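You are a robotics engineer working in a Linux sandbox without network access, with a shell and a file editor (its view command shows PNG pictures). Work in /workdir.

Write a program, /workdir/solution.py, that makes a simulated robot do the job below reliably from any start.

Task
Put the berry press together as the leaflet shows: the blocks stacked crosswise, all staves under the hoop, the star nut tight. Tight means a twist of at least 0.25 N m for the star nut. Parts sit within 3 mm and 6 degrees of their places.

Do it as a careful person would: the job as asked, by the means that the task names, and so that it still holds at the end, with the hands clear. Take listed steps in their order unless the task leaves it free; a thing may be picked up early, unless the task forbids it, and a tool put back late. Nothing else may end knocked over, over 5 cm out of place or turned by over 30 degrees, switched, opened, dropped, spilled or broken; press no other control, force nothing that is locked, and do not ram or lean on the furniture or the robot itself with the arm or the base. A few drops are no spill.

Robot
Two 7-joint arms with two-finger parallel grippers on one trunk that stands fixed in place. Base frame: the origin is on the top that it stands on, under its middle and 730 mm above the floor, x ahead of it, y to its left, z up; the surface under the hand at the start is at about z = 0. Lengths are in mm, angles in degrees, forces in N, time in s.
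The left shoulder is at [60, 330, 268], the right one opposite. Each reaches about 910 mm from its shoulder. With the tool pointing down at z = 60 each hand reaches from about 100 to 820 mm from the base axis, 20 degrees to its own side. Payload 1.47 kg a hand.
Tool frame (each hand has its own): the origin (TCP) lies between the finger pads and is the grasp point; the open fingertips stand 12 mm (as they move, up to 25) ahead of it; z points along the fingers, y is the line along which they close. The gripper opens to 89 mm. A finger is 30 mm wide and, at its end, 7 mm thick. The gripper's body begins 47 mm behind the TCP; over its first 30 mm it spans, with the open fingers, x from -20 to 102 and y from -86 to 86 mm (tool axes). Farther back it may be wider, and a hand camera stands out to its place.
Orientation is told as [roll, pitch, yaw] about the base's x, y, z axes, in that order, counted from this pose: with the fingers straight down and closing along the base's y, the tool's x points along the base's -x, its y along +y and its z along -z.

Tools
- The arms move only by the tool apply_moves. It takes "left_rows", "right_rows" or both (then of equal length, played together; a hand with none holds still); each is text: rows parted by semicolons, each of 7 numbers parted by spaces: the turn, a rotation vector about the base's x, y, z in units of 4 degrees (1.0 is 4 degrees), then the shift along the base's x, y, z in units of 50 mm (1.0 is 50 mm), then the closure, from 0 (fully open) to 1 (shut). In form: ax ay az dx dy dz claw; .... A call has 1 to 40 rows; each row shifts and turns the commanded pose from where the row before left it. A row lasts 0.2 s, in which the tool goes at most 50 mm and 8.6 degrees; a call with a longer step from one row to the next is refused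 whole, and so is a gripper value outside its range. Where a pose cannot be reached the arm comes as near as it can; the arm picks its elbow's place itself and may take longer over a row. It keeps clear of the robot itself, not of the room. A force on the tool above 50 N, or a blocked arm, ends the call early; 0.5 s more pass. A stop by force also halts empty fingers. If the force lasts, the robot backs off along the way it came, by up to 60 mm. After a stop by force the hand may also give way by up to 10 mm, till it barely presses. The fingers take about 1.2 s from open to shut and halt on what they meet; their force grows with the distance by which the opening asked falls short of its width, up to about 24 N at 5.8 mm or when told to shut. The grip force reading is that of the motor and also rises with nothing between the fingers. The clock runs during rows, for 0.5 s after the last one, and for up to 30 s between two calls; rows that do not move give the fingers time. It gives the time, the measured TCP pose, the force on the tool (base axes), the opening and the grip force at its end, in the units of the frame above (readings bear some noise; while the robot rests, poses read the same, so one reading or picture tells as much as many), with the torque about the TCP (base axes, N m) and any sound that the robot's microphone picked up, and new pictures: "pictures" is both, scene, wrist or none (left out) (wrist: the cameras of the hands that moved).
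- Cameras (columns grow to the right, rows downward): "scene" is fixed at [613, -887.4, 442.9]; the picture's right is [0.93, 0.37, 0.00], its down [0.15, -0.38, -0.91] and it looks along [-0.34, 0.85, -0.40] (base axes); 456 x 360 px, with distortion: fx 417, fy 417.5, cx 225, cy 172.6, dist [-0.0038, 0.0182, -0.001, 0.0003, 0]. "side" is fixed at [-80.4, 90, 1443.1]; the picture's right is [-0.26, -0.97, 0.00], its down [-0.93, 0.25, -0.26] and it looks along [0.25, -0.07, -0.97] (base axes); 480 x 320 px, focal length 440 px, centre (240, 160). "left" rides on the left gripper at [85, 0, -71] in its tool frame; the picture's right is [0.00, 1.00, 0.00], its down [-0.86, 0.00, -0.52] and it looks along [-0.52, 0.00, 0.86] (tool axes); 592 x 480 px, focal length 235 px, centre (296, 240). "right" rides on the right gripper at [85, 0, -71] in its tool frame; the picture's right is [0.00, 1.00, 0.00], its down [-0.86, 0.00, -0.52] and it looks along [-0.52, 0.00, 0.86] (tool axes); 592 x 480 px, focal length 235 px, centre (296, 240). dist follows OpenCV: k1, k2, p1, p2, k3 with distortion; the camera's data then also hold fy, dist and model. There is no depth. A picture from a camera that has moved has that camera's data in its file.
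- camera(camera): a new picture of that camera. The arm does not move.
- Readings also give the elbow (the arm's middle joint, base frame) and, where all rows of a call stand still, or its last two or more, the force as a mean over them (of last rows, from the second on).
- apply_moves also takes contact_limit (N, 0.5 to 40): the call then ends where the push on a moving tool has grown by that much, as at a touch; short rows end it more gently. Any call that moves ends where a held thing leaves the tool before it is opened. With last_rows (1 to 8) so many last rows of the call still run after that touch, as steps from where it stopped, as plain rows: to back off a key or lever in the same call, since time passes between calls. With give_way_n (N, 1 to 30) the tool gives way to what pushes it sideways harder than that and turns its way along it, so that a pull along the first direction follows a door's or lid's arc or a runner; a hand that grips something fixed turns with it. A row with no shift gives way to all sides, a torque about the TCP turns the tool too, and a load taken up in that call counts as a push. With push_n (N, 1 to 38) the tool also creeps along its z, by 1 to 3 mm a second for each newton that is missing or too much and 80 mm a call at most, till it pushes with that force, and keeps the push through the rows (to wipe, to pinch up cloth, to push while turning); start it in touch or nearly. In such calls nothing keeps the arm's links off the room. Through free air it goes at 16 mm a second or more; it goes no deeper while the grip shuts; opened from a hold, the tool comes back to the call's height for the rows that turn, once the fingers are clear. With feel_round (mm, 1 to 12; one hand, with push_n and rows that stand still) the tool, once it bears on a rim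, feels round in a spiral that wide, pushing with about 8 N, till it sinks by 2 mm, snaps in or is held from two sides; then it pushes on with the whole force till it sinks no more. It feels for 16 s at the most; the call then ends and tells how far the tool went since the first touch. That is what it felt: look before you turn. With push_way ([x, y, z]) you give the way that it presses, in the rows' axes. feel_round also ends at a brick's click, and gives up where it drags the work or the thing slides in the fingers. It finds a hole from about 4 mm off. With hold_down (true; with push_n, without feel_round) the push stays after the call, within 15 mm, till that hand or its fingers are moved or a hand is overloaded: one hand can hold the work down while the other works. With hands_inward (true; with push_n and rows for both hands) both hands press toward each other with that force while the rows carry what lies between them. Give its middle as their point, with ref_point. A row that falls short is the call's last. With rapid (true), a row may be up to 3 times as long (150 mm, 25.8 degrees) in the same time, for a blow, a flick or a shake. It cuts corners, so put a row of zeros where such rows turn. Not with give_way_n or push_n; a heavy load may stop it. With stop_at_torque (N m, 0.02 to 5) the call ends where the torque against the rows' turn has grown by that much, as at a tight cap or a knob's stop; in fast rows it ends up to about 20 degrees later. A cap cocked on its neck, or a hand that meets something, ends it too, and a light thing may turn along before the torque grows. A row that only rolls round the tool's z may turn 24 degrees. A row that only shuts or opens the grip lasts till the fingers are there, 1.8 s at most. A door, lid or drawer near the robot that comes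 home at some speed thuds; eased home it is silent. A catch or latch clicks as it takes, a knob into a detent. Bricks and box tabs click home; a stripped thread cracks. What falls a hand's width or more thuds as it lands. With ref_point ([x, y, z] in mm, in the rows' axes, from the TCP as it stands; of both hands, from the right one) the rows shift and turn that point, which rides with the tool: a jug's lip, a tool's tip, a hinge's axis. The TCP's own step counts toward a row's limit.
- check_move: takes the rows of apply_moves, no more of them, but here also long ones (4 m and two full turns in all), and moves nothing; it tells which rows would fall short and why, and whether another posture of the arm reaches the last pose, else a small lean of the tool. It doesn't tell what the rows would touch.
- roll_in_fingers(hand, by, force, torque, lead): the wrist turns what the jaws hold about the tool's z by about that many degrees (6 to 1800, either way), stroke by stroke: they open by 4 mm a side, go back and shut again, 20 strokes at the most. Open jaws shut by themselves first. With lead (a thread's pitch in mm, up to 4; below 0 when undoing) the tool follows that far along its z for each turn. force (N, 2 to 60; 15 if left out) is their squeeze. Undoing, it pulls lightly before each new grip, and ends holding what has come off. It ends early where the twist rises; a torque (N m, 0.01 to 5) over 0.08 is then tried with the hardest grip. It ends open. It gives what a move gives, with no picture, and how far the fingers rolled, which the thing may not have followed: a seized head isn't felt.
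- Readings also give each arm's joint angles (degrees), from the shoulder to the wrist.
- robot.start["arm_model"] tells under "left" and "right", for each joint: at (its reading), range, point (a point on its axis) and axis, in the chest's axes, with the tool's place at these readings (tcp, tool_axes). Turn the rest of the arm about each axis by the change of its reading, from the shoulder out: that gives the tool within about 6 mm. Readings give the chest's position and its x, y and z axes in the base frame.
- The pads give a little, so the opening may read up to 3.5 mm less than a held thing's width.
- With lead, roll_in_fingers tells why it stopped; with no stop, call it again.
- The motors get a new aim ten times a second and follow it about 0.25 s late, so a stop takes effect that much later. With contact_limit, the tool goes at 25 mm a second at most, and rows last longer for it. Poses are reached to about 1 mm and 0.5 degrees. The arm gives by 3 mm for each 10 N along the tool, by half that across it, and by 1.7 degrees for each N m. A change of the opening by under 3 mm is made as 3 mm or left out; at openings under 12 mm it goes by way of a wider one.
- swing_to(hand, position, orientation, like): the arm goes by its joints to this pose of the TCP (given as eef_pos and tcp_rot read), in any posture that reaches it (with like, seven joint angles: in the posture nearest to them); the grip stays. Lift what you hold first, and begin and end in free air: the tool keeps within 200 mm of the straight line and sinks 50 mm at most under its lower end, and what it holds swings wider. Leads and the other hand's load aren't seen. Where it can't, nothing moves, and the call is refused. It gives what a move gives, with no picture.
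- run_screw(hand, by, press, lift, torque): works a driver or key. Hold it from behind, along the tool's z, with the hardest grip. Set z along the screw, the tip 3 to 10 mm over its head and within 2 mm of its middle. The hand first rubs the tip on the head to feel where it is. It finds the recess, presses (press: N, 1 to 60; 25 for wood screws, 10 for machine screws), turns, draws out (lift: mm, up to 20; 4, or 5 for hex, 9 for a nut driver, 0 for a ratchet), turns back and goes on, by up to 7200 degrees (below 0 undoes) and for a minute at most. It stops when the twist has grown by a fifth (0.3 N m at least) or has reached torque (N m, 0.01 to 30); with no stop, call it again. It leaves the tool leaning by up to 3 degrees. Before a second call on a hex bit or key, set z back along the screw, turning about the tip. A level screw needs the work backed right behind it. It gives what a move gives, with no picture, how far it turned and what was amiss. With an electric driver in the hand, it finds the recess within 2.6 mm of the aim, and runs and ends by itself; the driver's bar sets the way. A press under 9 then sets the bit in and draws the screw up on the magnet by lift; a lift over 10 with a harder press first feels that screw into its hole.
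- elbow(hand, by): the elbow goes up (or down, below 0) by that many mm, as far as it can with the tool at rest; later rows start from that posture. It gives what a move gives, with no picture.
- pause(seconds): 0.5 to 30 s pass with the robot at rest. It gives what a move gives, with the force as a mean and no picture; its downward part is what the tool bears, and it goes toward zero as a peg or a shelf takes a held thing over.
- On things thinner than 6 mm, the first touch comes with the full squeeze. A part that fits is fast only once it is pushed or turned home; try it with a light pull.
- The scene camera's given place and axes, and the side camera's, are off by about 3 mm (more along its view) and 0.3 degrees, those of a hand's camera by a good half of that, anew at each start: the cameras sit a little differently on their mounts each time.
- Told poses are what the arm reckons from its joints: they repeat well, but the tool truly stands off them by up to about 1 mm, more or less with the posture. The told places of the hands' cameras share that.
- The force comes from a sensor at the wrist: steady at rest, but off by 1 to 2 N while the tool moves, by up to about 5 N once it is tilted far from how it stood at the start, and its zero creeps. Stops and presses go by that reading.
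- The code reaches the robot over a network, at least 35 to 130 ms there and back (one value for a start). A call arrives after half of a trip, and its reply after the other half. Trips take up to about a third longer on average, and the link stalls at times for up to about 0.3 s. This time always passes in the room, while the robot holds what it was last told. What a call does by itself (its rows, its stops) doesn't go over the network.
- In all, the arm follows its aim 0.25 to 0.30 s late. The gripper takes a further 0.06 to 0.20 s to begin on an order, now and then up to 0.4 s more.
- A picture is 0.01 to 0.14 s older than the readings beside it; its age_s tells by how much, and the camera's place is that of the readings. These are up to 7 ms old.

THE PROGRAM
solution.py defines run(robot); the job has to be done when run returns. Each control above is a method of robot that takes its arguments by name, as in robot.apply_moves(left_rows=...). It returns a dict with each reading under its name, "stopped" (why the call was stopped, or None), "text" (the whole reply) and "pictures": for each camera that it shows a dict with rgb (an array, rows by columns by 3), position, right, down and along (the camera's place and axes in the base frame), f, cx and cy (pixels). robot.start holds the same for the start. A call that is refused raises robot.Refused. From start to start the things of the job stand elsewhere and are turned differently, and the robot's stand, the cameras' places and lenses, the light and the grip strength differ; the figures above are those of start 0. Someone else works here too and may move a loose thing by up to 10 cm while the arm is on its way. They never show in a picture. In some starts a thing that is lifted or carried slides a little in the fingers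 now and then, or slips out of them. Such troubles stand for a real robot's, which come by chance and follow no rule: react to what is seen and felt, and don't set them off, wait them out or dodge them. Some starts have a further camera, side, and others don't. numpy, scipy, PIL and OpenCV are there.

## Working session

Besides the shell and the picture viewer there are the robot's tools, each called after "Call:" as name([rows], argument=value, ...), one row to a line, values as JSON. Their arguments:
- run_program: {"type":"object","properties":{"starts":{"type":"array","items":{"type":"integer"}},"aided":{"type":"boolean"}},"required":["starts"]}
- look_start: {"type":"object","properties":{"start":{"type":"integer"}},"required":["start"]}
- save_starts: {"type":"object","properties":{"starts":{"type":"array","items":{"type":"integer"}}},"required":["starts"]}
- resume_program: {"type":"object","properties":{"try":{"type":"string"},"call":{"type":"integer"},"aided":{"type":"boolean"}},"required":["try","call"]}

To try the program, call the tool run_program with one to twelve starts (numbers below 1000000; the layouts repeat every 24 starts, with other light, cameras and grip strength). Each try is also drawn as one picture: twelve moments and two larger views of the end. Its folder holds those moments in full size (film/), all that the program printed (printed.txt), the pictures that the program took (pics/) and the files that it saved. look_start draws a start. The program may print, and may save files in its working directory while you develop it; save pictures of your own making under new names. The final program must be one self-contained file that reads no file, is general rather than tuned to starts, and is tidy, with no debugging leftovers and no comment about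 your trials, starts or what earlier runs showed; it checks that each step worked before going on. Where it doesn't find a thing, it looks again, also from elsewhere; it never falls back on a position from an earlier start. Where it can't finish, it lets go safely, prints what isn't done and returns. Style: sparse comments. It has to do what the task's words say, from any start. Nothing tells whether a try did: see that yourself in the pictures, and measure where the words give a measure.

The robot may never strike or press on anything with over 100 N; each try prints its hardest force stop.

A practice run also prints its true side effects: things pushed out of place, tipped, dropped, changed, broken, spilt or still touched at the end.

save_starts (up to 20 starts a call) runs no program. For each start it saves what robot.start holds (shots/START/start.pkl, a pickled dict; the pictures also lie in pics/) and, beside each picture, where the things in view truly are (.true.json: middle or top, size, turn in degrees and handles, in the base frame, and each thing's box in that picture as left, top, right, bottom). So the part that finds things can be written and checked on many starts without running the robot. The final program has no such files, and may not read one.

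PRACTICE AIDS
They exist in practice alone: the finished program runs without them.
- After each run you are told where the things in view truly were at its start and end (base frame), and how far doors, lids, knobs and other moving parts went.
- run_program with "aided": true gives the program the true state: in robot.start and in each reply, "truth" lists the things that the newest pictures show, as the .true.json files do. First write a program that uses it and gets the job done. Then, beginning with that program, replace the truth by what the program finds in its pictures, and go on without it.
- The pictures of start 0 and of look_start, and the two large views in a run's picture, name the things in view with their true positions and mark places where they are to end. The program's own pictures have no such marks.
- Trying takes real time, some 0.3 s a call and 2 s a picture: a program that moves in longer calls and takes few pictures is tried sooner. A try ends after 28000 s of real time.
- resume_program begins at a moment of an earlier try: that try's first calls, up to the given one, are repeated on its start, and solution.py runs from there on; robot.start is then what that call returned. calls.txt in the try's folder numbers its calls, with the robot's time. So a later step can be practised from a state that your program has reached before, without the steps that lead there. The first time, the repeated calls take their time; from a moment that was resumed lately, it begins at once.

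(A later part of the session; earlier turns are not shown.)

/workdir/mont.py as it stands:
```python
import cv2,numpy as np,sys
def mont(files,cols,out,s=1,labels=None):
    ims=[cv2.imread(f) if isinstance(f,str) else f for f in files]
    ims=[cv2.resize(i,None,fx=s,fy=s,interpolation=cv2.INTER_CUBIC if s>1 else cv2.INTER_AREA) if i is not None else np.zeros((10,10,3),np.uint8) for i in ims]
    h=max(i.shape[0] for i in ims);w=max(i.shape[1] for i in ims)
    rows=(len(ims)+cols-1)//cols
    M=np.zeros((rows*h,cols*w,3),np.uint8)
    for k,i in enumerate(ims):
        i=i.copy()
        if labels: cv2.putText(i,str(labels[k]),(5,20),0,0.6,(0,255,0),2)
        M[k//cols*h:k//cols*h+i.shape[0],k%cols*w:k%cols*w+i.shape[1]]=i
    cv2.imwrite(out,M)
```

View /workdir/v/a.png

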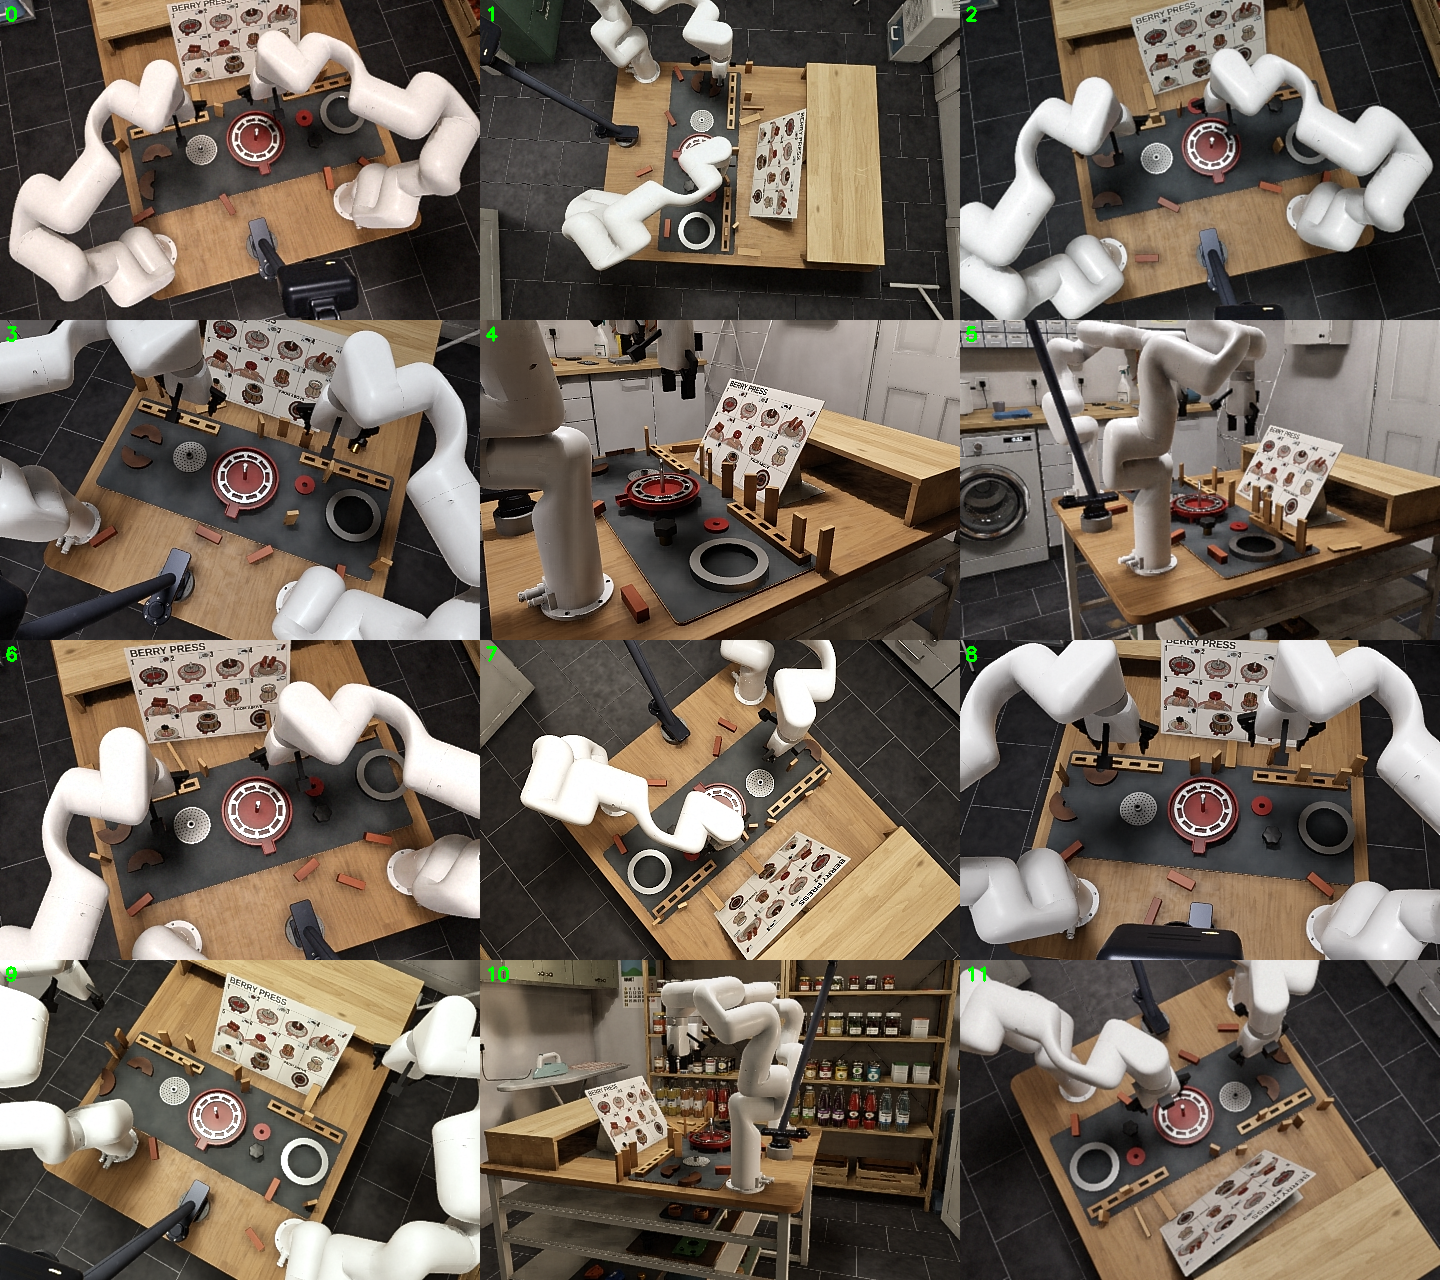

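View /workdir/v/b.png

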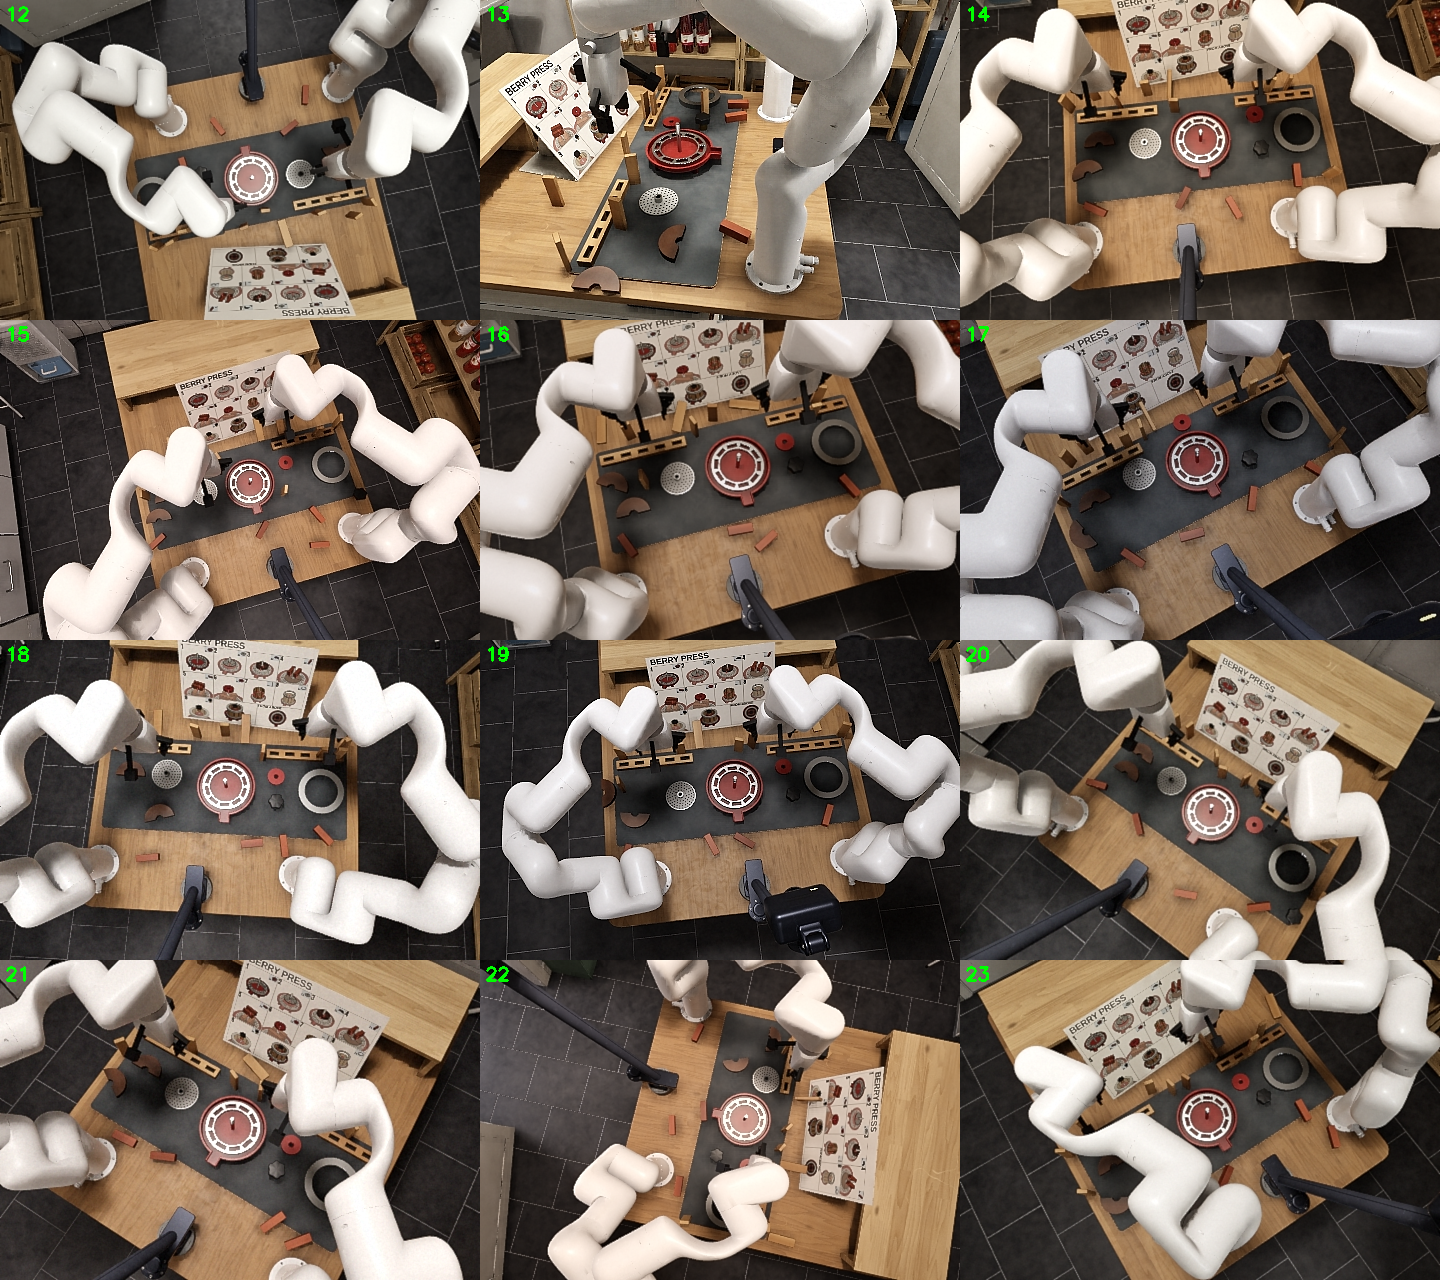

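```bash
cd /workdir; cat > truth.py <<'E'
import json,glob
def truth(i):
    T={}
    for f in glob.glob(f'shots/{i}/pics/*.true.json'):
        for t in json.load(open(f))['things']:
            T[(t['name'],tuple(t['centre']))]=t
    return list(T.values())
if __name__=='__main__':
  import pickle
  for i in range(26):
    d=pickle.load(open(f'shots/{i}/start.pkl','rb'))
    print('==',i,d['left_eef_pos'],d['left_tcp_rot'],d['right_eef_pos'],d['right_tcp_rot'],d['chest position'],list(d['pictures']),d['pictures']['scene']['position'],d['pictures']['left']['f'])
    by={}
    for t in truth(i): by.setdefault(t['name'],[]).append(t)
    for n,l in by.items():
        print('  ',n,' '.join('(%d,%d,%d y%d t%d)'%(*t['centre'],t['yaw'],t['tilt']) for t in l))
E
python3 truth.py
```

```text
== 0 [363.1, 147.2, 324.8] [0.0, 0.1, 0.1] [376.7, -108.5, 308.1] [0.1, 0.0, 0.1] [-0.2, -0.2, 268.0] ['scene', 'right', 'left', 'side'] [ 613.  -887.4  442.9] 235.3
   round strainer (360,110,18 y-90 t0)
   half pressing plate (391,260,16 y-90 t0) (287,314,16 y-15 t0)
   press block (190,344,21 y106 t0) (154,72,18 y-163 t7) (152,-274,18 y-5 t7) (158,-414,18 y37 t8)
   red thrust disc (377,-260,13 y7 t0)
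   basket stave (553,81,10 y-94 t95) (466,19,58 y-119 t0) (537,248,50 y159 t0) (542,160,50 y17 t0) (434,364,50 y122 t0) (504,-102,58 y34 t0) (482,-152,58 y-26 t0) (548,-265,6 y-26 t90)
== 1 [417.7, 198.8, 292.2] [0.0, 0.0, 0.0] [431.5, -167.8, 292.7] [0.0, 0.0, 0.1] [-0.0, 0.0, 268.0] ['scene', 'right', 'left', 'side'] [ 31.  907.1 432.1] 235.3
   round strainer (337,94,18 y-85 t0)
   half pressing plate (391,260,16 y-90 t0) (302,281,16 y80 t0)
   press block (215,315,21 y-61 t0) (194,94,21 y124 t0) (94,-155,13 y-152 t0) (220,-395,21 y-90 t0)
   red thrust disc (390,-245,13 y-90 t0)
   basket stave (494,-51,58 y4 t0) (557,112,10 y114 t94) (569,165,16 y-179 t90) (542,208,50 y178 t0) (540,348,50 y7 t0) (470,-235,58 y-90 t0) (464,-182,58 y119 t0) (508,-369,58 y46 t0)
== 2 [348.6, 177.3, 355.3] [0.0, 0.0, 0.0] [376.3, -107.2, 306.7] [0.1, 0.0, 0.1] [0.0, -0.2, 268.0] ['scene', 'right', 'left', 'side'] [ 352.7 -937.3  530. ] 235.3
   round strainer (348,111,18 y129 t0)
   half pressing plate (375,271,16 y90 t0) (246,297,16 y-95 t0)
   press block (32,205,13 y-101 t0) (183,102,21 y51 t0) (170,-236,19 y64 t14) (146,-416,17 y153 t6)
   red thrust disc (501,-58,13 y-97 t0)
   basket stave (470,85,58 y-90 t0) (573,93,8 y93 t90) (500,176,58 y69 t0) (501,283,58 y134 t0) (417,356,50 y-16 t0) (560,-202,13 y-86 t82) (486,2,58 y158 t0) (569,-342,6 y96 t90)
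== 3 [383.3, 76.7, 288.3] [0.0, 0.1, 0.0] [388.1, -252.3, 334.1] [0.0, -0.1, 0.0] [0.1, 0.1, 267.9] ['scene', 'right', 'left', 'side'] [  89.2 -953.5  556.9] 235.3
   round strainer (360,110,18 y-90 t0)
   half pressing plate (391,260,16 y-90 t0) (291,264,16 y80 t0)
   press block (48,242,13 y-34 t0) (154,-33,11 y84 t90) (150,-187,17 y136 t7) (159,-406,18 y-175 t8)
   red thrust disc (390,-245,13 y-90 t0)
   basket stave (506,-66,58 y36 t0) (552,118,6 y-142 t90) (541,239,50 y11 t0) (538,353,50 y125 t0) (542,289,50 y45 t0) (532,-130,50 y-88 t0) (519,-206,50 y88 t0) (433,-296,58 y-174 t0)
== 4 [366.2, 139.7, 369.3] [0.0, 0.1, 0.1] [365.2, -141.3, 311.9] [0.0, 0.0, 0.0] [-0.1, -0.0, 268.0] ['scene', 'right', 'left', 'side'] [213.3 860.8 476.9] 235.3
   round strainer (360,110,18 y-90 t0)
   half pressing plate (359,351,15 y-9 t17) (239,213,16 y-167 t0)
   press block (223,310,21 y-153 t0) (153,29,11 y99 t90) (156,-54,18 y25 t8) (137,-415,13 y-87 t0)
   red thrust disc (392,-262,13 y156 t0)
   basket stave (509,-31,58 y-120 t0) (527,50,50 y53 t0) (578,292,6 y81 t90) (576,263,16 y128 t90) (441,287,58 y73 t0) (507,-233,58 y-32 t0) (499,-141,58 y138 t0) (492,-504,50 y179 t0)
== 5 [363.7, 145.7, 335.4] [0.1, 0.0, 0.1] [415.9, -203.8, 318.3] [-0.1, -0.1, 0.0] [0.1, 0.1, 267.9] ['scene', 'right', 'left', 'side'] [1016.7  646.8  487.1] 235.3
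   round strainer (338,114,18 y-61 t0)
   half pressing plate (400,353,15 y-41 t12) (306,260,16 y-90 t0)
   press block (207,294,21 y-64 t0) (100,91,13 y12 t0) (166,-235,19 y-167 t9) (220,-395,21 y-90 t0)
   red thrust disc (390,-245,13 y-90 t0)
   basket stave (536,-134,50 y-74 t0) (479,-64,58 y-157 t0) (533,149,50 y82 t0) (430,243,58 y46 t0) (574,228,16 y-2 t90) (529,-195,50 y-135 t0) (470,-289,58 y-90 t0) (470,-343,58 y-90 t0)
== 6 [386.5, 254.5, 305.3] [0.0, 0.0, 0.1] [388.2, -47.4, 289.4] [-0.1, 0.0, 0.3] [0.0, 0.1, 267.9] ['scene', 'right', 'left', 'side'] [ 512.8 -986.8  441.1] 235.3
   round strainer (360,210,18 y-90 t0)
   half pressing plate (393,419,16 y92 t0) (306,360,16 y-90 t0)
   press block (189,398,21 y-67 t0) (148,-58,11 y113 t90) (82,-163,13 y-126 t0) (172,-275,19 y63 t14)
   red thrust disc (366,-155,13 y-180 t0)
   basket stave (566,199,16 y106 t90) (498,133,58 y24 t0) (335,465,50 y58 t0) (574,450,6 y-84 t90) (580,328,6 y53 t90) (492,-28,58 y-143 t0) (562,-84,45 y-26 t46) (577,-403,6 y52 t90)
== 7 [356.9, 161.2, 323.0] [0.1, -0.1, -0.1] [443.5, -133.3, 286.8] [0.1, 0.0, -0.1] [0.0, 0.1, 268.0] ['scene', 'right', 'left', 'side'] [ 161.2 -987.4  392.9] 235.3
   round strainer (360,110,18 y-90 t0)
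   half pressing plate (389,347,16 y2 t0) (281,264,16 y-83 t0)
   press block (111,167,13 y-161 t0) (151,82,17 y-51 t8) (110,-179,13 y-132 t0) (201,-419,21 y171 t0)
   red thrust disc (390,-245,13 y-90 t0)
   basket stave (465,-26,58 y-126 t0) (494,32,58 y-145 t0) (507,194,58 y76 t0) (506,282,58 y104 t0) (391,230,58 y-91 t0) (472,-68,58 y173 t0) (558,-104,22 y91 t72) (509,-377,58 y-106 t0)
== 8 [336.7, 200.2, 361.3] [0.0, 0.0, 0.1] [371.2, -122.7, 371.2] [-0.1, 0.1, 0.1] [-0.1, 0.1, 268.1] ['scene', 'right', 'left', 'side'] [  89.6 -945.7  445.2] 235.3
   round strainer (337,209,18 y-76 t0)
   half pressing plate (421,338,16 y89 t0) (309,428,16 y45 t0)
   press block (186,368,21 y139 t0) (54,124,13 y-14 t0) (145,63,11 y-111 t90) (172,-299,19 y56 t13)
   red thrust disc (381,-138,13 y49 t0)
   basket stave (470,62,58 y121 t0) (484,2,58 y-36 t0) (545,385,50 y44 t0) (399,430,58 y10 t0) (543,294,50 y165 t0) (543,-39,11 y-90 t96) (532,-161,50 y-59 t0) (470,-243,58 y-90 t0)
== 9 [354.0, 510.4, 327.6] [-0.1, 0.0, 0.1] [549.9, -330.4, 328.2] [-0.1, -0.1, 0.0] [-0.2, -0.1, 267.9] ['scene', 'right', 'left', 'side'] [742.2 858.5 607.4] 235.3
   round strainer (310,260,18 y-90 t0)
   half pressing plate (341,410,16 y-90 t0) (226,481,16 y-153 t0)
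   press block (109,431,18 y-122 t9) (99,213,17 y38 t7) (163,-196,21 y-1 t0) (1,-216,13 y-116 t0)
   red thrust disc (320,-80,13 y160 t0)
   basket stave (480,287,50 y-106 t0) (393,244,58 y-95 t0) (452,373,58 y120 t0) (328,513,50 y80 t0) (382,512,50 y10 t0) (457,85,58 y-22 t0) (428,41,58 y135 t0) (420,-193,58 y-90 t0)
== 10 [344.4, 186.1, 359.9] [0.0, 0.0, 0.0] [383.6, -78.9, 358.3] [0.0, 0.0, 0.0] [-0.1, 0.0, 268.1] ['scene', 'right', 'left', 'side'] [331.8 949.9 494.7] 235.3
   round strainer (286,174,18 y6 t0)
   half pressing plate (341,310,16 y-90 t0) (232,359,16 y76 t0)
   press block (147,258,21 y24 t0) (98,50,17 y12 t7) (92,-75,11 y119 t90) (-28,-240,13 y139 t0)
   red thrust disc (340,-195,13 y-90 t0)
   basket stave (424,84,58 y173 t0) (373,140,58 y31 t0) (476,408,50 y-91 t0) (493,275,50 y-118 t0) (477,360,50 y35 t0) (508,-178,27 y-99 t64) (441,-113,58 y112 t0) (532,-364,6 y74 t90)
== 11 [365.2, 140.4, 334.5] [0.0, -0.2, 0.0] [365.3, -142.0, 348.8] [-0.1, 0.0, 0.1] [0.1, 0.1, 268.1] ['scene', 'right', 'left', 'side'] [  93.8 -978.1  362.4] 235.3
   round strainer (360,110,18 y-90 t0)
   half pressing plate (388,231,16 y3 t0) (297,318,16 y175 t0)
   press block (130,218,13 y-119 t0) (163,43,19 y-149 t9) (200,-211,21 y-158 t0) (191,-396,21 y-21 t0)
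   red thrust disc (379,-272,13 y-101 t0)
   basket stave (533,26,50 y-110 t0) (470,139,58 y-90 t0) (542,235,50 y-173 t0) (536,340,50 y-118 t0) (534,187,50 y74 t0) (493,-48,58 y-145 t0) (561,-264,11 y-84 t84) (470,-343,58 y-90 t0)
== 12 [368.7, 132.1, 363.7] [0.1, 0.2, 0.0] [417.4, -199.3, 272.3] [0.0, 0.0, 0.1] [0.1, 0.1, 268.1] ['scene', 'right', 'left', 'side'] [146.5 758.7 557.7] 235.3
   round strainer (360,110,18 y-90 t0)
   half pressing plate (391,260,16 y-90 t0) (306,260,16 y-90 t0)
   press block (67,195,13 y-15 t0) (182,105,21 y-62 t0) (120,-158,13 y-155 t0) (249,-309,21 y-173 t0)
   red thrust disc (390,-245,13 y-90 t0)
   basket stave (506,133,58 y-80 t0) (561,7,14 y94 t81) (470,193,58 y-90 t0) (506,315,58 y-158 t0) (543,255,50 y115 t0) (459,-53,58 y-95 t0) (501,-136,58 y100 t0) (470,-343,58 y-90 t0)
== 13 [420.9, 192.6, 286.1] [0.0, 0.0, 0.0] [373.5, -117.5, 318.9] [0.0, 0.0, 0.0] [-0.0, -0.0, 268.2] ['scene', 'right', 'left', 'side'] [ 497.5 -916.5  605.6] 235.3
   round strainer (360,160,18 y-90 t0)
   half pressing plate (427,406,14 y-180 t13) (300,293,16 y-94 t0)
   press block (154,246,18 y160 t7) (69,101,13 y-140 t0) (194,-259,21 y22 t0) (193,-345,21 y8 t0)
   red thrust disc (407,-210,13 y32 t0)
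   basket stave (441,98,58 y-159 t0) (489,5,58 y95 t0) (508,382,58 y128 t0) (618,197,50 y-177 t0) (428,260,58 y168 t0) (498,-239,58 y73 t0) (470,-239,58 y-90 t0) (302,-276,58 y-118 t0)
== 14 [426.1, 181.3, 291.6] [0.0, 0.0, 0.1] [411.3, -213.6, 291.3] [0.0, -0.1, 0.0] [-0.1, -0.1, 267.8] ['scene', 'right', 'left', 'side'] [ 271.6 -990.1  371.3] 235.3
   round strainer (360,110,18 y-90 t0)
   half pressing plate (391,260,16 y-90 t0) (295,309,16 y-72 t0)
   press block (158,283,18 y-120 t10) (162,2,18 y147 t9) (113,-155,13 y23 t0) (191,-372,21 y176 t0)
   red thrust disc (419,-270,13 y-82 t0)
   basket stave (553,9,35 y25 t66) (540,86,50 y-87 t0) (504,186,58 y37 t0) (514,351,50 y149 t0) (545,265,50 y99 t0) (464,-2,58 y-97 t0) (560,-284,16 y9 t90) (503,-327,58 y64 t0)
== 15 [352.3, 171.6, 355.8] [0.0, 0.0, 0.1] [485.2, -96.6, 297.2] [0.0, 0.0, 0.0] [0.1, -0.1, 268.0] ['scene', 'right', 'left', 'side'] [ 181.5 -890.7  500.3] 235.3
   round strainer (360,210,18 y-90 t0)
   half pressing plate (391,360,16 y-90 t0) (317,410,16 y-95 t0)
   press block (217,435,21 y-61 t0) (152,25,17 y-44 t8) (153,-202,18 y26 t7) (37,-176,13 y79 t0)
   red thrust disc (390,-145,13 y-90 t0)
   basket stave (554,-74,33 y-88 t54) (470,239,58 y-90 t0) (401,435,58 y173 t0) (573,306,16 y-30 t90) (499,375,58 y-64 t0) (467,120,58 y19 t0) (561,-167,34 y-87 t52) (274,-96,58 y-23 t0)
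== 16 [438.4, 147.7, 280.2] [0.0, 0.0, 0.0] [349.9, -175.7, 372.6] [0.0, 0.0, 0.0] [0.1, 0.2, 268.2] ['scene', 'right', 'left', 'side'] [  244.3 -1009.8   451.8] 235.3
   round strainer (360,110,18 y-90 t0)
   half pressing plate (399,297,16 y-122 t0) (306,260,16 y-90 t0)
   press block (193,293,21 y-157 t0) (157,-34,11 y85 t90) (105,-97,13 y117 t0) (198,-387,21 y-158 t0)
   red thrust disc (390,-245,13 y-90 t0)
   basket stave (493,22,58 y-159 t0) (559,58,24 y-111 t74) (535,222,50 y-78 t0) (364,205,58 y173 t0) (587,311,6 y-99 t90) (555,-160,6 y-22 t90) (530,-46,50 y-106 t0) (446,-350,58 y-89 t0)
== 17 [443.1, 134.4, 272.4] [-0.2, 0.1, 0.3] [422.5, -188.3, 269.9] [0.0, 0.0, 0.0] [-0.0, 0.0, 268.0] ['scene', 'right', 'left', 'side'] [ 152.1 -976.8  442.6] 235.3
   round strainer (398,102,18 y-101 t0)
   half pressing plate (391,260,16 y-90 t0) (298,340,16 y17 t0)
   press block (170,225,19 y-151 t10) (150,44,11 y-103 t90) (161,-169,18 y144 t9) (146,-393,17 y-150 t7)
   red thrust disc (490,-98,13 y172 t0)
   basket stave (498,90,58 y88 t0) (506,31,58 y-8 t0) (412,341,58 y53 t0) (530,273,50 y-56 t0) (545,211,50 y95 t0) (554,-5,33 y-178 t67) (559,-202,21 y91 t72) (470,-343,58 y-90 t0)
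== 18 [370.4, 127.8, 308.0] [0.0, 0.0, 0.0] [434.0, -330.0, 307.7] [0.0, 0.0, 0.0] [0.1, 0.2, 268.0] ['scene', 'right', 'left', 'side'] [ 897.2 1012.3  561.4] 235.3
   round strainer (379,136,18 y92 t0)
   half pressing plate (391,260,16 y-90 t0) (244,151,16 y-73 t0)
   press block (89,172,13 y-81 t0) (155,-172,11 y-82 t90) (153,-279,18 y-170 t7) (194,-409,21 y45 t0)
   red thrust disc (390,-245,13 y-90 t0)
   basket stave (538,-59,50 y92 t0) (528,41,50 y75 t0) (540,338,50 y-41 t0) (544,225,50 y19 t0) (570,188,6 y-86 t90) (460,-192,58 y-5 t0) (553,-130,32 y89 t68) (507,-473,58 y-63 t0)
== 19 [389.8, 248.9, 316.1] [0.0, -0.2, 0.0] [383.6, -77.5, 351.9] [0.0, 0.0, 0.0] [0.0, -0.0, 267.9] ['scene', 'right', 'left', 'side'] [ 165.2 -923.   409.3] 235.3
   round strainer (338,213,18 y111 t0)
   half pressing plate (377,460,13 y-179 t12) (264,377,16 y81 t0)
   press block (149,410,17 y159 t7) (155,13,17 y54 t8) (153,123,18 y22 t7) (209,-280,21 y155 t0)
   red thrust disc (404,-159,13 y-172 t0)
   basket stave (486,-8,58 y-108 t0) (494,196,58 y-86 t0) (536,298,50 y81 t0) (498,405,58 y-109 t0) (385,410,58 y11 t0) (554,130,30 y92 t69) (497,-56,58 y41 t0) (580,-299,6 y-81 t90)
== 20 [371.9, 123.0, 358.6] [-0.1, -0.1, -0.1] [391.2, -246.4, 326.9] [-0.1, -0.1, 0.1] [-0.1, 0.0, 268.0] ['scene', 'right', 'left', 'side'] [ 911.4 -650.2  496.4] 235.3
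   round strainer (360,110,18 y-90 t0)
   half pressing plate (391,260,16 y-90 t0) (306,260,16 y-90 t0)
   press block (194,316,21 y-71 t0) (166,108,19 y-129 t10) (73,-161,13 y116 t0) (177,-376,21 y-48 t14)
   red thrust disc (395,-221,13 y100 t0)
   basket stave (477,-29,58 y-72 t0) (508,18,58 y46 t0) (494,184,58 y86 t0) (544,158,50 y-16 t0) (542,218,50 y-19 t0) (496,-164,58 y59 t0) (499,-110,58 y158 t0) (502,-446,58 y-77 t0)
== 21 [388.4, 251.8, 281.5] [0.0, 0.0, 0.1] [373.2, -119.6, 329.0] [0.0, 0.0, 0.0] [0.0, -0.0, 268.2] ['scene', 'right', 'left', 'side'] [ 273.7 -954.6  464.8] 235.3
   round strainer (362,223,18 y104 t0)
   half pressing plate (391,360,16 y-90 t0) (295,415,16 y-121 t0)
   press block (154,288,11 y95 t90) (169,158,19 y113 t14) (171,-207,20 y155 t10) (161,-292,18 y141 t9)
   red thrust disc (390,-145,13 y-90 t0)
   basket stave (465,95,58 y-116 t0) (556,72,6 y-20 t90) (484,442,58 y-166 t0) (384,441,58 y-36 t0) (496,266,58 y-78 t0) (474,10,58 y21 t0) (485,-34,58 y128 t0) (506,-207,58 y33 t0)
== 22 [449.9, 108.9, 272.6] [0.0, 0.0, 0.1] [385.7, -255.4, 321.7] [0.0, 0.0, 0.0] [-0.0, 0.1, 268.0] ['scene', 'right', 'left', 'side'] [-112.5 -980.8  468.3] 235.3
   round strainer (392,100,18 y-87 t0)
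   half pressing plate (391,260,16 y-90 t0) (267,127,16 y-160 t0)
   press block (90,225,13 y-102 t0) (183,-76,21 y105 t0) (77,-154,13 y105 t0) (153,-371,11 y-85 t90)
   red thrust disc (390,-245,13 y-90 t0)
   basket stave (498,-75,58 y-123 t0) (559,52,45 y-174 t47) (576,274,6 y58 t90) (527,183,50 y15 t0) (439,228,58 y-105 t0) (488,-151,58 y58 t0) (558,-208,23 y-88 t72) (211,-473,58 y-171 t0)
== 23 [411.2, 374.4, 326.4] [0.0, 0.0, 0.1] [463.0, -3.2, 273.0] [0.0, 0.0, 0.0] [-0.2, 0.0, 268.1] ['scene', 'right', 'left', 'side'] [865.3 827.3 560.8] 235.3
   round strainer (310,260,18 y-90 t0)
   half pressing plate (341,410,16 y-90 t0) (207,462,16 y60 t0)
   press block (172,351,21 y-80 t0) (100,127,17 y-57 t26) (143,-210,21 y173 t0) (19,-244,13 y158 t0)
   red thrust disc (340,-95,13 y-90 t0)
   basket stave (475,177,50 y81 t0) (435,120,58 y-168 t0) (286,514,50 y57 t0) (429,513,50 y63 t0) (492,434,50 y-160 t0) (508,-70,23 y4 t81) (426,69,58 y21 t0) (420,-193,58 y-90 t0)
== 24 [423.1, 187.7, 301.5] [0.0, 0.0, 0.0] [373.6, -117.7, 365.6] [0.0, 0.0, 0.0] [0.0, 0.2, 268.1] ['scene', 'right', 'left', 'side'] [148.6 845.7 502.7] 235.3
   round strainer (360,110,18 y-90 t0)
   half pressing plate (391,260,16 y-90 t0) (287,314,16 y-15 t0)
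   press block (190,344,21 y106 t0) (154,72,18 y-163 t7) (152,-274,18 y-5 t7) (158,-414,18 y37 t8)
   red thrust disc (377,-260,13 y7 t0)
   basket stave (553,81,10 y-94 t95) (466,19,58 y-119 t0) (537,248,50 y159 t0) (542,160,50 y17 t0) (434,364,50 y122 t0) (504,-102,58 y34 t0) (482,-152,58 y-26 t0) (548,-265,6 y-26 t90)
== 25 [412.3, 212.4, 307.1] [0.1, 0.0, 0.1] [441.4, -139.0, 276.6] [0.0, 0.0, 0.0] [0.0, -0.2, 267.8] ['scene', 'right', 'left', 'side'] [ -25.9 1199.4  659.3] 235.3
   round strainer (337,94,18 y-85 t0)
   half pressing plate (391,260,16 y-90 t0) (302,281,16 y80 t0)
   press block (215,315,21 y-61 t0) (194,94,21 y124 t0) (94,-155,13 y-152 t0) (220,-395,21 y-90 t0)
   red thrust disc (390,-245,13 y-90 t0)
   basket stave (494,-51,58 y4 t0) (557,112,10 y114 t94) (569,165,16 y-179 t90) (542,208,50 y178 t0) (540,348,50 y7 t0) (470,-235,58 y-90 t0) (464,-182,58 y119 t0) (508,-369,58 y46 t0)
```

```bash
cd /workdir; cat > lib0.py <<'E'
import numpy as np, cv2, pickle
from scipy.spatial.transform import Rotation as Rot
R0=np.diag([-1.,1,-1])
def rpy(r): return Rot.from_euler('xyz',r,degrees=True).as_matrix()@R0
class H:
    def __init__(s,robot):
        s.r=robot; s.last=robot.start; s.claw={'left':0,'right':0}
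    def pose(s,h): return np.array(s.last[h+'_eef_pos'],float), rpy(s.last[h+'_tcp_rot'])
    def go(s,h,p=None,R=None,claw=None,step=40,**k):
        p0,Ra=s.pose(h)
        p=p0 if p is None else np.array(p,float); R=Ra if R is None else R
        if claw is not None: s.claw[h]=claw
        rv=Rot.from_matrix(R@Ra.T).as_rotvec(degrees=True)
        n=int(max(1,np.ceil(np.linalg.norm(p-p0)/step),np.ceil(np.linalg.norm(rv)/8)))
        row=' '.join('%.5f'%v for v in [*(rv/n/4),*((p-p0)/n/50),s.claw[h]])
        while n>0:
            m=min(n,40); n-=m
            s.last=s.r.apply_moves(**{h+'_rows':';'.join([row]*m)},**k)
            if s.last['stopped']: print('STOP',s.last['stopped']); break
        return s.last
    def pic(s,h,name):
        r=s.r.camera(camera=h); p=r['pictures'][h]
        cv2.imwrite(name+'.png',p['rgb'][...,::-1]); pickle.dump(p,open(name+'.pkl','wb')); return p
E
cat lib0.py > solution.py; cat >> solution.py <<'E'
def run(robot):
    h=H(robot)
    h.go('left',[300,350,350])
    for i,(p,r) in enumerate([([560,-80,300],[0,-20,0]),([600,-80,260],[0,-25,0]),([610,-180,250],[0,-25,0]),([610,20,250],[0,-25,0]),([560,-180,190],[0,-25,0]),([560,0,190],[0,-25,0]),([560,-80,190],[0,-25,0])]):
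        o=h.go('right',p,rpy(r)); print(o['text'])
        h.pic('right','l%d'%i)
E
```

```text
(no output)
```

Call:
look_start(start=12)

```text
time: 0.0
left_eef_pos: [368.7, 132.1, 363.7]
left_tcp_rot: [0.1, 0.2, 0.0]
left_wrist_force: [0.0, 0.0, 0.0]
left_ft_torque: [0.0, 0.0, 0.0]
left_opening: 88.7
left_grasp_force: 0.1
left_joint angles: [52.5, -21.9, -15.6, 115.3, -5.7, 86.1, -141.7]
left_elbow: [33.1, 388.0, 559.0]
right_eef_pos: [417.4, -199.3, 272.3]
right_tcp_rot: [0.0, 0.0, 0.1]
right_wrist_force: [0.0, 0.0, 0.0]
right_ft_torque: [0.0, 0.0, 0.0]
right_opening: 88.7
right_grasp_force: 0.1
right_joint angles: [80.1, -31.4, -49.4, 127.4, -24.1, 75.5, -138.5]
right_elbow: [78.1, -458.2, 536.0]
chest position: [0.1, 0.1, 268.1]
chest axes: [[1.0, 0.0004, 0.0], [-0.0004, 1.0, 0.0], [0.0, 0.0, 1.0]]
pictures: runs/003_start12/pics/000_scene.png, runs/003_start12/pics/000_right.png, runs/003_start12/pics/000_left.png, runs/003_start12/pics/000_side.png
```

Call:
run_program(starts=[0], aided=true)

```text
start 0: the program ran to its end; ended at 14 s after 15 calls; force stops 0; side effects: none; picture: runs/004_start0/film.png
truly, at the start (base frame, mm): round strainer middle [360.0, 110.0, 18.0], turned -90.0 degrees; half pressing plate middle [391.0, 260.0, 16.0], turned -90.0 degrees; half pressing plate middle [287.0, 314.0, 16.0], turned -15.0 degrees; press block middle [190.0, 344.0, 21.0], turned 106.0 degrees; press block middle [154.0, 72.0, 18.0], turned -163.0 degrees; press block middle [152.0, -274.0, 18.0], turned -5.0 degrees; press block middle [158.0, -414.0, 18.0], turned 37.0 degrees; red thrust disc middle [377.0, -260.0, 13.0], turned 7.0 degrees; basket stave middle [553.0, 81.0, 10.0], turned -94.0 degrees; basket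 stave middle [466.0, 19.0, 58.0], turned -119.0 degrees; basket stave middle [537.0, 248.0, 50.0], turned 159.0 degrees; basket stave middle [542.0, 160.0, 50.0], turned 17.0 degrees; basket stave middle [434.0, 364.0, 50.0], turned 122.0 degrees; basket stave middle [504.0, -102.0, 58.0], turned 34.0 degrees; basket stave middle [482.0, -152.0, 58.0], turned -26.0 degrees; basket stave middle [548.0, -265.0, 6.0], turned -26.0 degrees
truly, at the end (base frame, mm): round strainer middle [360.0, 110.0, 18.0], turned -90.0 degrees; half pressing plate middle [391.0, 260.0, 16.0], turned -90.0 degrees; half pressing plate middle [287.0, 314.0, 16.0], turned -15.0 degrees; press block middle [190.0, 344.0, 21.0], turned 106.0 degrees; press block middle [154.0, 72.0, 18.0], turned -163.0 degrees; press block middle [152.0, -274.0, 18.0], turned -5.0 degrees; press block middle [158.0, -414.0, 18.0], turned 37.0 degrees; red thrust disc middle [377.0, -260.0, 13.0], turned 7.0 degrees; basket stave middle [553.0, 81.0, 10.0], turned -94.0 degrees; basket stave middle [466.0, 19.0, 58.0], turned -119.0 degrees; basket stave middle [537.0, 248.0, 50.0], turned 159.0 degrees; basket stave middle [542.0, 160.0, 50.0], turned 17.0 degrees; basket stave middle [434.0, 364.0, 50.0], turned 122.0 degrees; basket stave middle [504.0, -102.0, 58.0], turned 34.0 degrees; basket stave middle [482.0, -152.0, 58.0], turned -26.0 degrees; basket stave middle [548.0, -265.0, 6.0], turned -26.0 degrees
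22.3, 94.3, -8.7, 45.3, -139.1]
right_elbow: [165.0, -214.9, 521.9]
right joints allow a turn about the tool's z of: [350.0, -40.0]
chest position: [-0.2, -0.2, 268.0]
chest axes: [[1.0, 0.0001, 0.0], [-0.0001, 1.0, 0.0], [0.0, 0.0, 1.0]]
time: 10.7
left_eef_pos: [300.5, 349.1, 349.7]
left_tcp_rot: [-0.1, 0.1, 0.1]
left_wrist_force: [0.0, 0.0, -0.3]
left_ft_torque: [-0.01, 0.0, 0.0]
left_opening: 88.9
left_grasp_force: 0.0
left_joint angles: [53.7, -59.2, -29.7, 132.3, -25.6, 102.0, -148.2]
left_elbow: [-53.9, 528.9, 457.0]
right_eef_pos: [559.5, -179.5, 189.0]
right_tcp_rot: [0.0, -25.0, 0.0]
right_wrist_force: [1.4, -0.5, 0.7]
right_ft_torque: [0.05, 0.24, 0.05]
right_opening: 88.9
right_grasp_force: 0.0
right_joint angles: [45.8, -0.5, -27.9, 133.2, -18.8, 24.4, -146.6]
right_elbow: [107.8, -316.1, 560.8]
right joints allow a turn about the tool's z of: [320.0, -20.0]
chest position: [-0.2, -0.2, 268.0]
chest axes: [[1.0, -0.0001, 0.0], [0.0001, 1.0, 0.0], [0.0, 0.0, 1.0]]
time: 12.4
left_eef_pos: [300.5, 349.2, 349.7]
left_tcp_rot: [0.0, 0.1, 0.1]
left_wrist_force: [-0.1, 0.1, -0.2]
left_ft_torque: [-0.01, -0.02, 0.0]
left_opening: 88.9
left_grasp_force: 0.1
left_joint angles: [53.7, -59.1, -29.7, 132.3, -25.6, 102.0, -148.2]
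left_elbow: [-53.9, 529.2, 458.0]
right_eef_pos: [560.2, -0.1, 189.7]
right_tcp_rot: [-0.2, -24.9, -0.1]
right_wrist_force: [1.0, -0.3, 0.8]
right_ft_torque: [0.02, 0.18, 0.03]
right_opening: 88.9
right_grasp_force: 0.0
right_joint angles: [59.3, 15.9, -23.9, 112.5, -15.6, 33.9, -131.1]
right_elbow: [143.0, -232.0, 537.1]
right joints allow a turn about the tool's z of: [350.0, -50.0]
chest position: [-0.2, -0.2, 268.0]
chest axes: [[1.0, 0.0001, 0.0], [-0.0001, 1.0, 0.0], [0.0, 0.0, 1.0]]
time: 13.8
left_eef_pos: [300.6, 348.9, 349.7]
left_tcp_rot: [-0.1, 0.1, 0.1]
left_wrist_force: [-0.1, 0.1, -0.3]
left_ft_torque: [-0.01, -0.02, -0.01]
left_opening: 88.9
left_grasp_force: 0.0
left_joint angles: [53.7, -59.1, -29.7, 132.3, -25.6, 102.0, -148.2]
left_elbow: [-53.9, 529.2, 458.0]
right_eef_pos: [560.1, -80.5, 190.9]
right_tcp_rot: [0.0, -25.1, 0.2]
right_wrist_force: [1.2, -0.3, 1.0]
right_ft_torque: [0.03, 0.21, 0.05]
right_opening: 88.9
right_grasp_force: 0.0
right_joint angles: [54.3, 7.4, -25.8, 123.6, -18.3, 28.8, -136.5]
right_elbow: [128.1, -275.0, 553.0]
right joints allow a turn about the tool's z of: [360.0, -40.0]
chest position: [-0.2, -0.2, 268.0]
chest axes: [[1.0, -0.0001, 0.0], [0.0001, 1.0, 0.0], [0.0, 0.0, 1.0]]
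```

```bash
cd /workdir; ls -R runs/004_start0 | head -70; cat runs/004_start0/calls.txt; python3 -c "
from mont import *
ims=[cv2.imread(f'runs/004_start0/l{i}.png')[::-1,::-1] for i in range(7)]
mont(ims[:6],3,'v/a.png',1,list(range(7)))
"
```

```text
runs/004_start0:
calls.txt
film
film.png
l0.pkl
l0.png
l1.pkl
l1.png
l2.pkl
l2.png
l3.pkl
l3.png
l4.pkl
l4.png
l5.pkl
l5.png
l6.pkl
l6.png
pics
printed.txt
solution.py

runs/004_start0/film:
00_0s.png
01_0s.png
02_6s.png
03_6s.png
04_6s.png
05_6s.png
06_11s.png
07_11s.png
08_11s.png
09_11s.png
10_14s.png
11_14s.png

runs/004_start0/pics:
000_left.json
000_left.png
000_right.json
000_right.png
000_scene.json
000_scene.png
000_side.json
000_side.png
003_right.json
003_right.png
006_right.json
006_right.png
008_right.json
008_right.png
010_right.json
010_right.png
013_right.json
013_right.png
015_right.json
015_right.png
017_right.json
017_right.png
1 2.6 s apply_moves
2 4.4 s apply_moves
3 4.5 s camera
4 5.6 s apply_moves
5 5.7 s camera
6 7.0 s apply_moves
7 7.0 s camera
8 8.7 s apply_moves
9 8.8 s camera
10 10.7 s apply_moves
11 10.8 s camera
12 12.4 s apply_moves
13 12.6 s camera
14 13.8 s apply_moves
15 13.9 s camera
```

View /workdir/v/a.png

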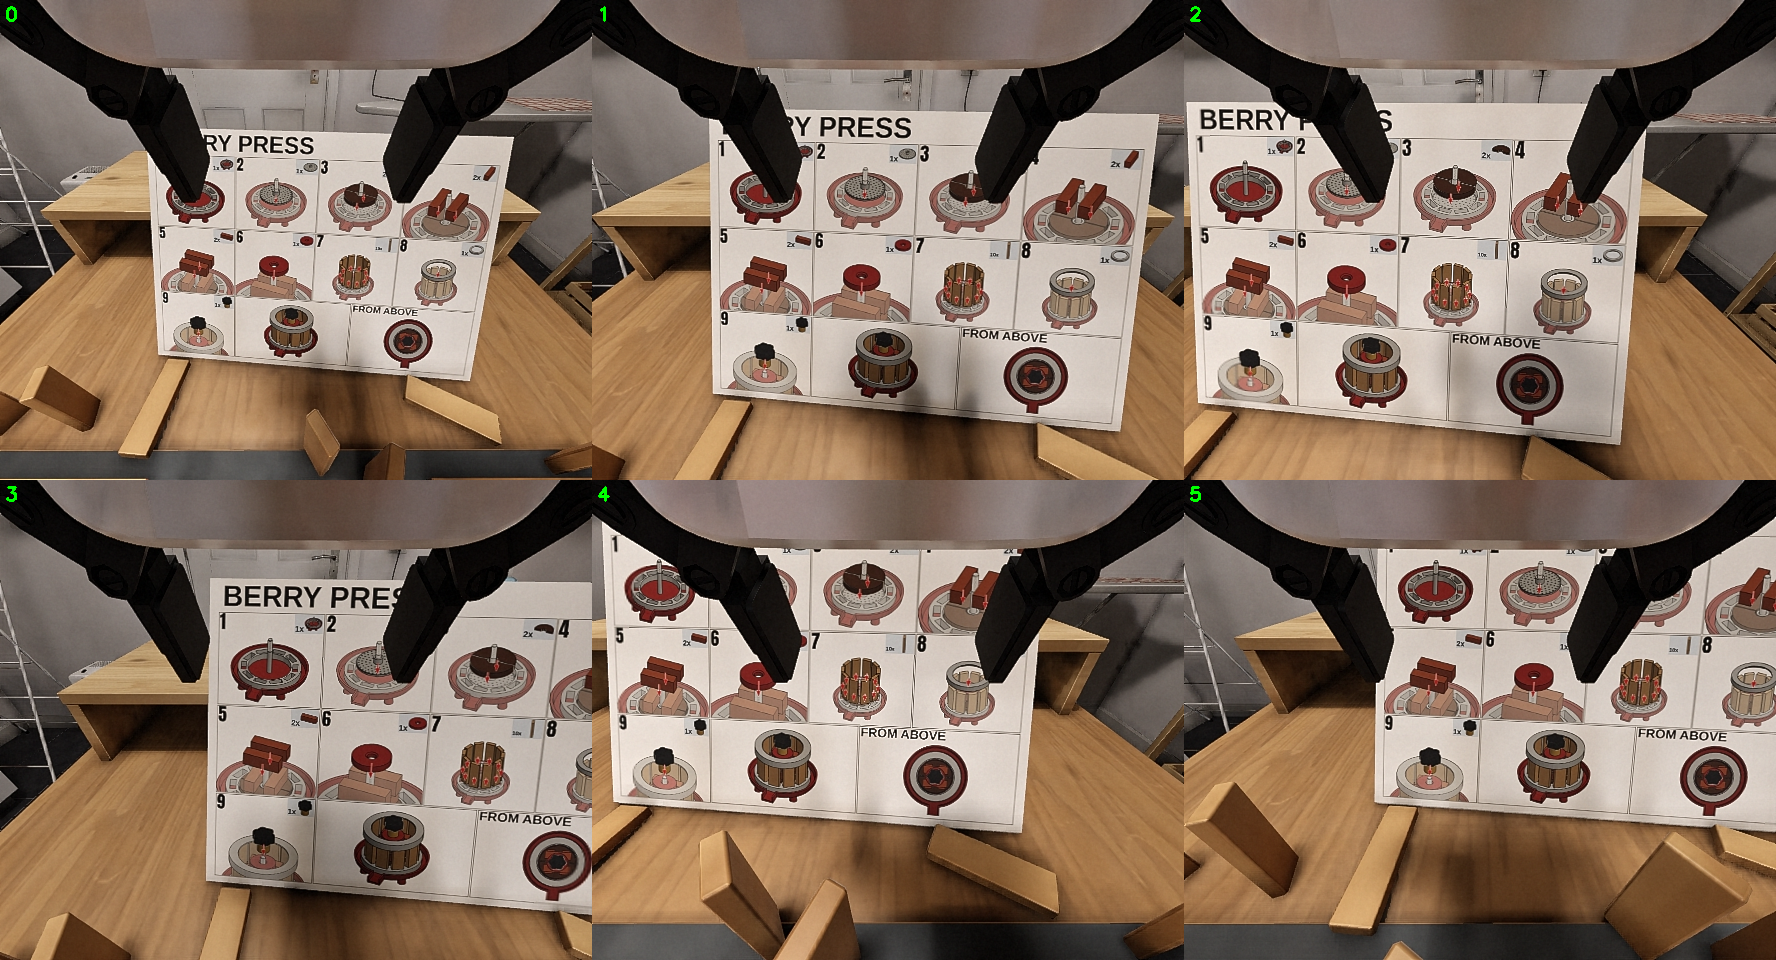

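View /workdir/runs/004_start0/film.png

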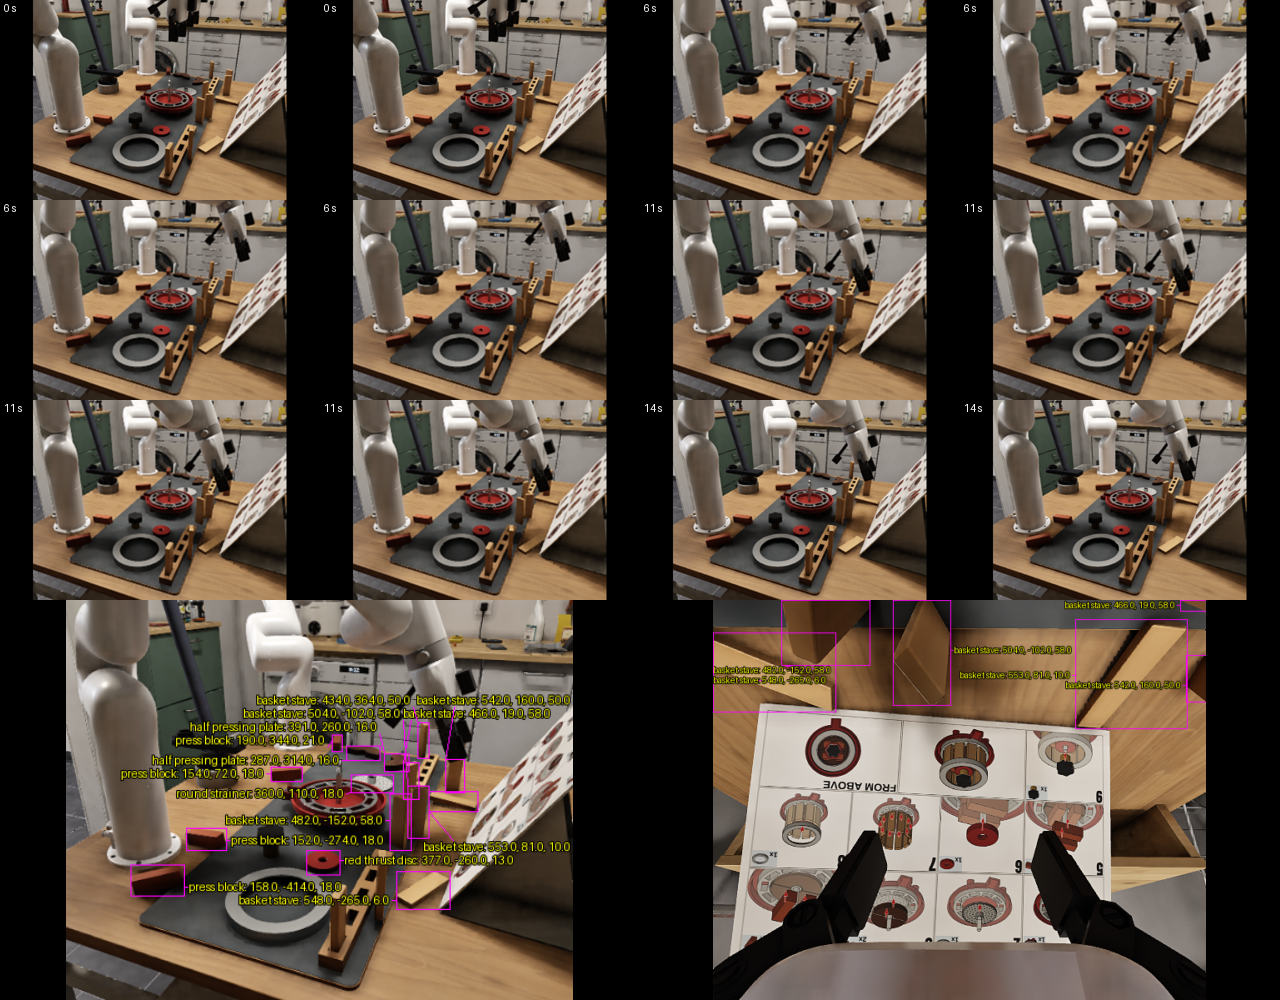

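```bash
cd /workdir; python3 -c "
from mont import *
ims=[cv2.imread(f'runs/004_start0/l{i}.png')[::-1,::-1] for i in range(7)]
mont([ims[2][100:450,0:470]],1,'v/a.png',4)
mont([ims[1][100:450,110:580]],1,'v/b.png',4)
"
```

```text
(no output)
```

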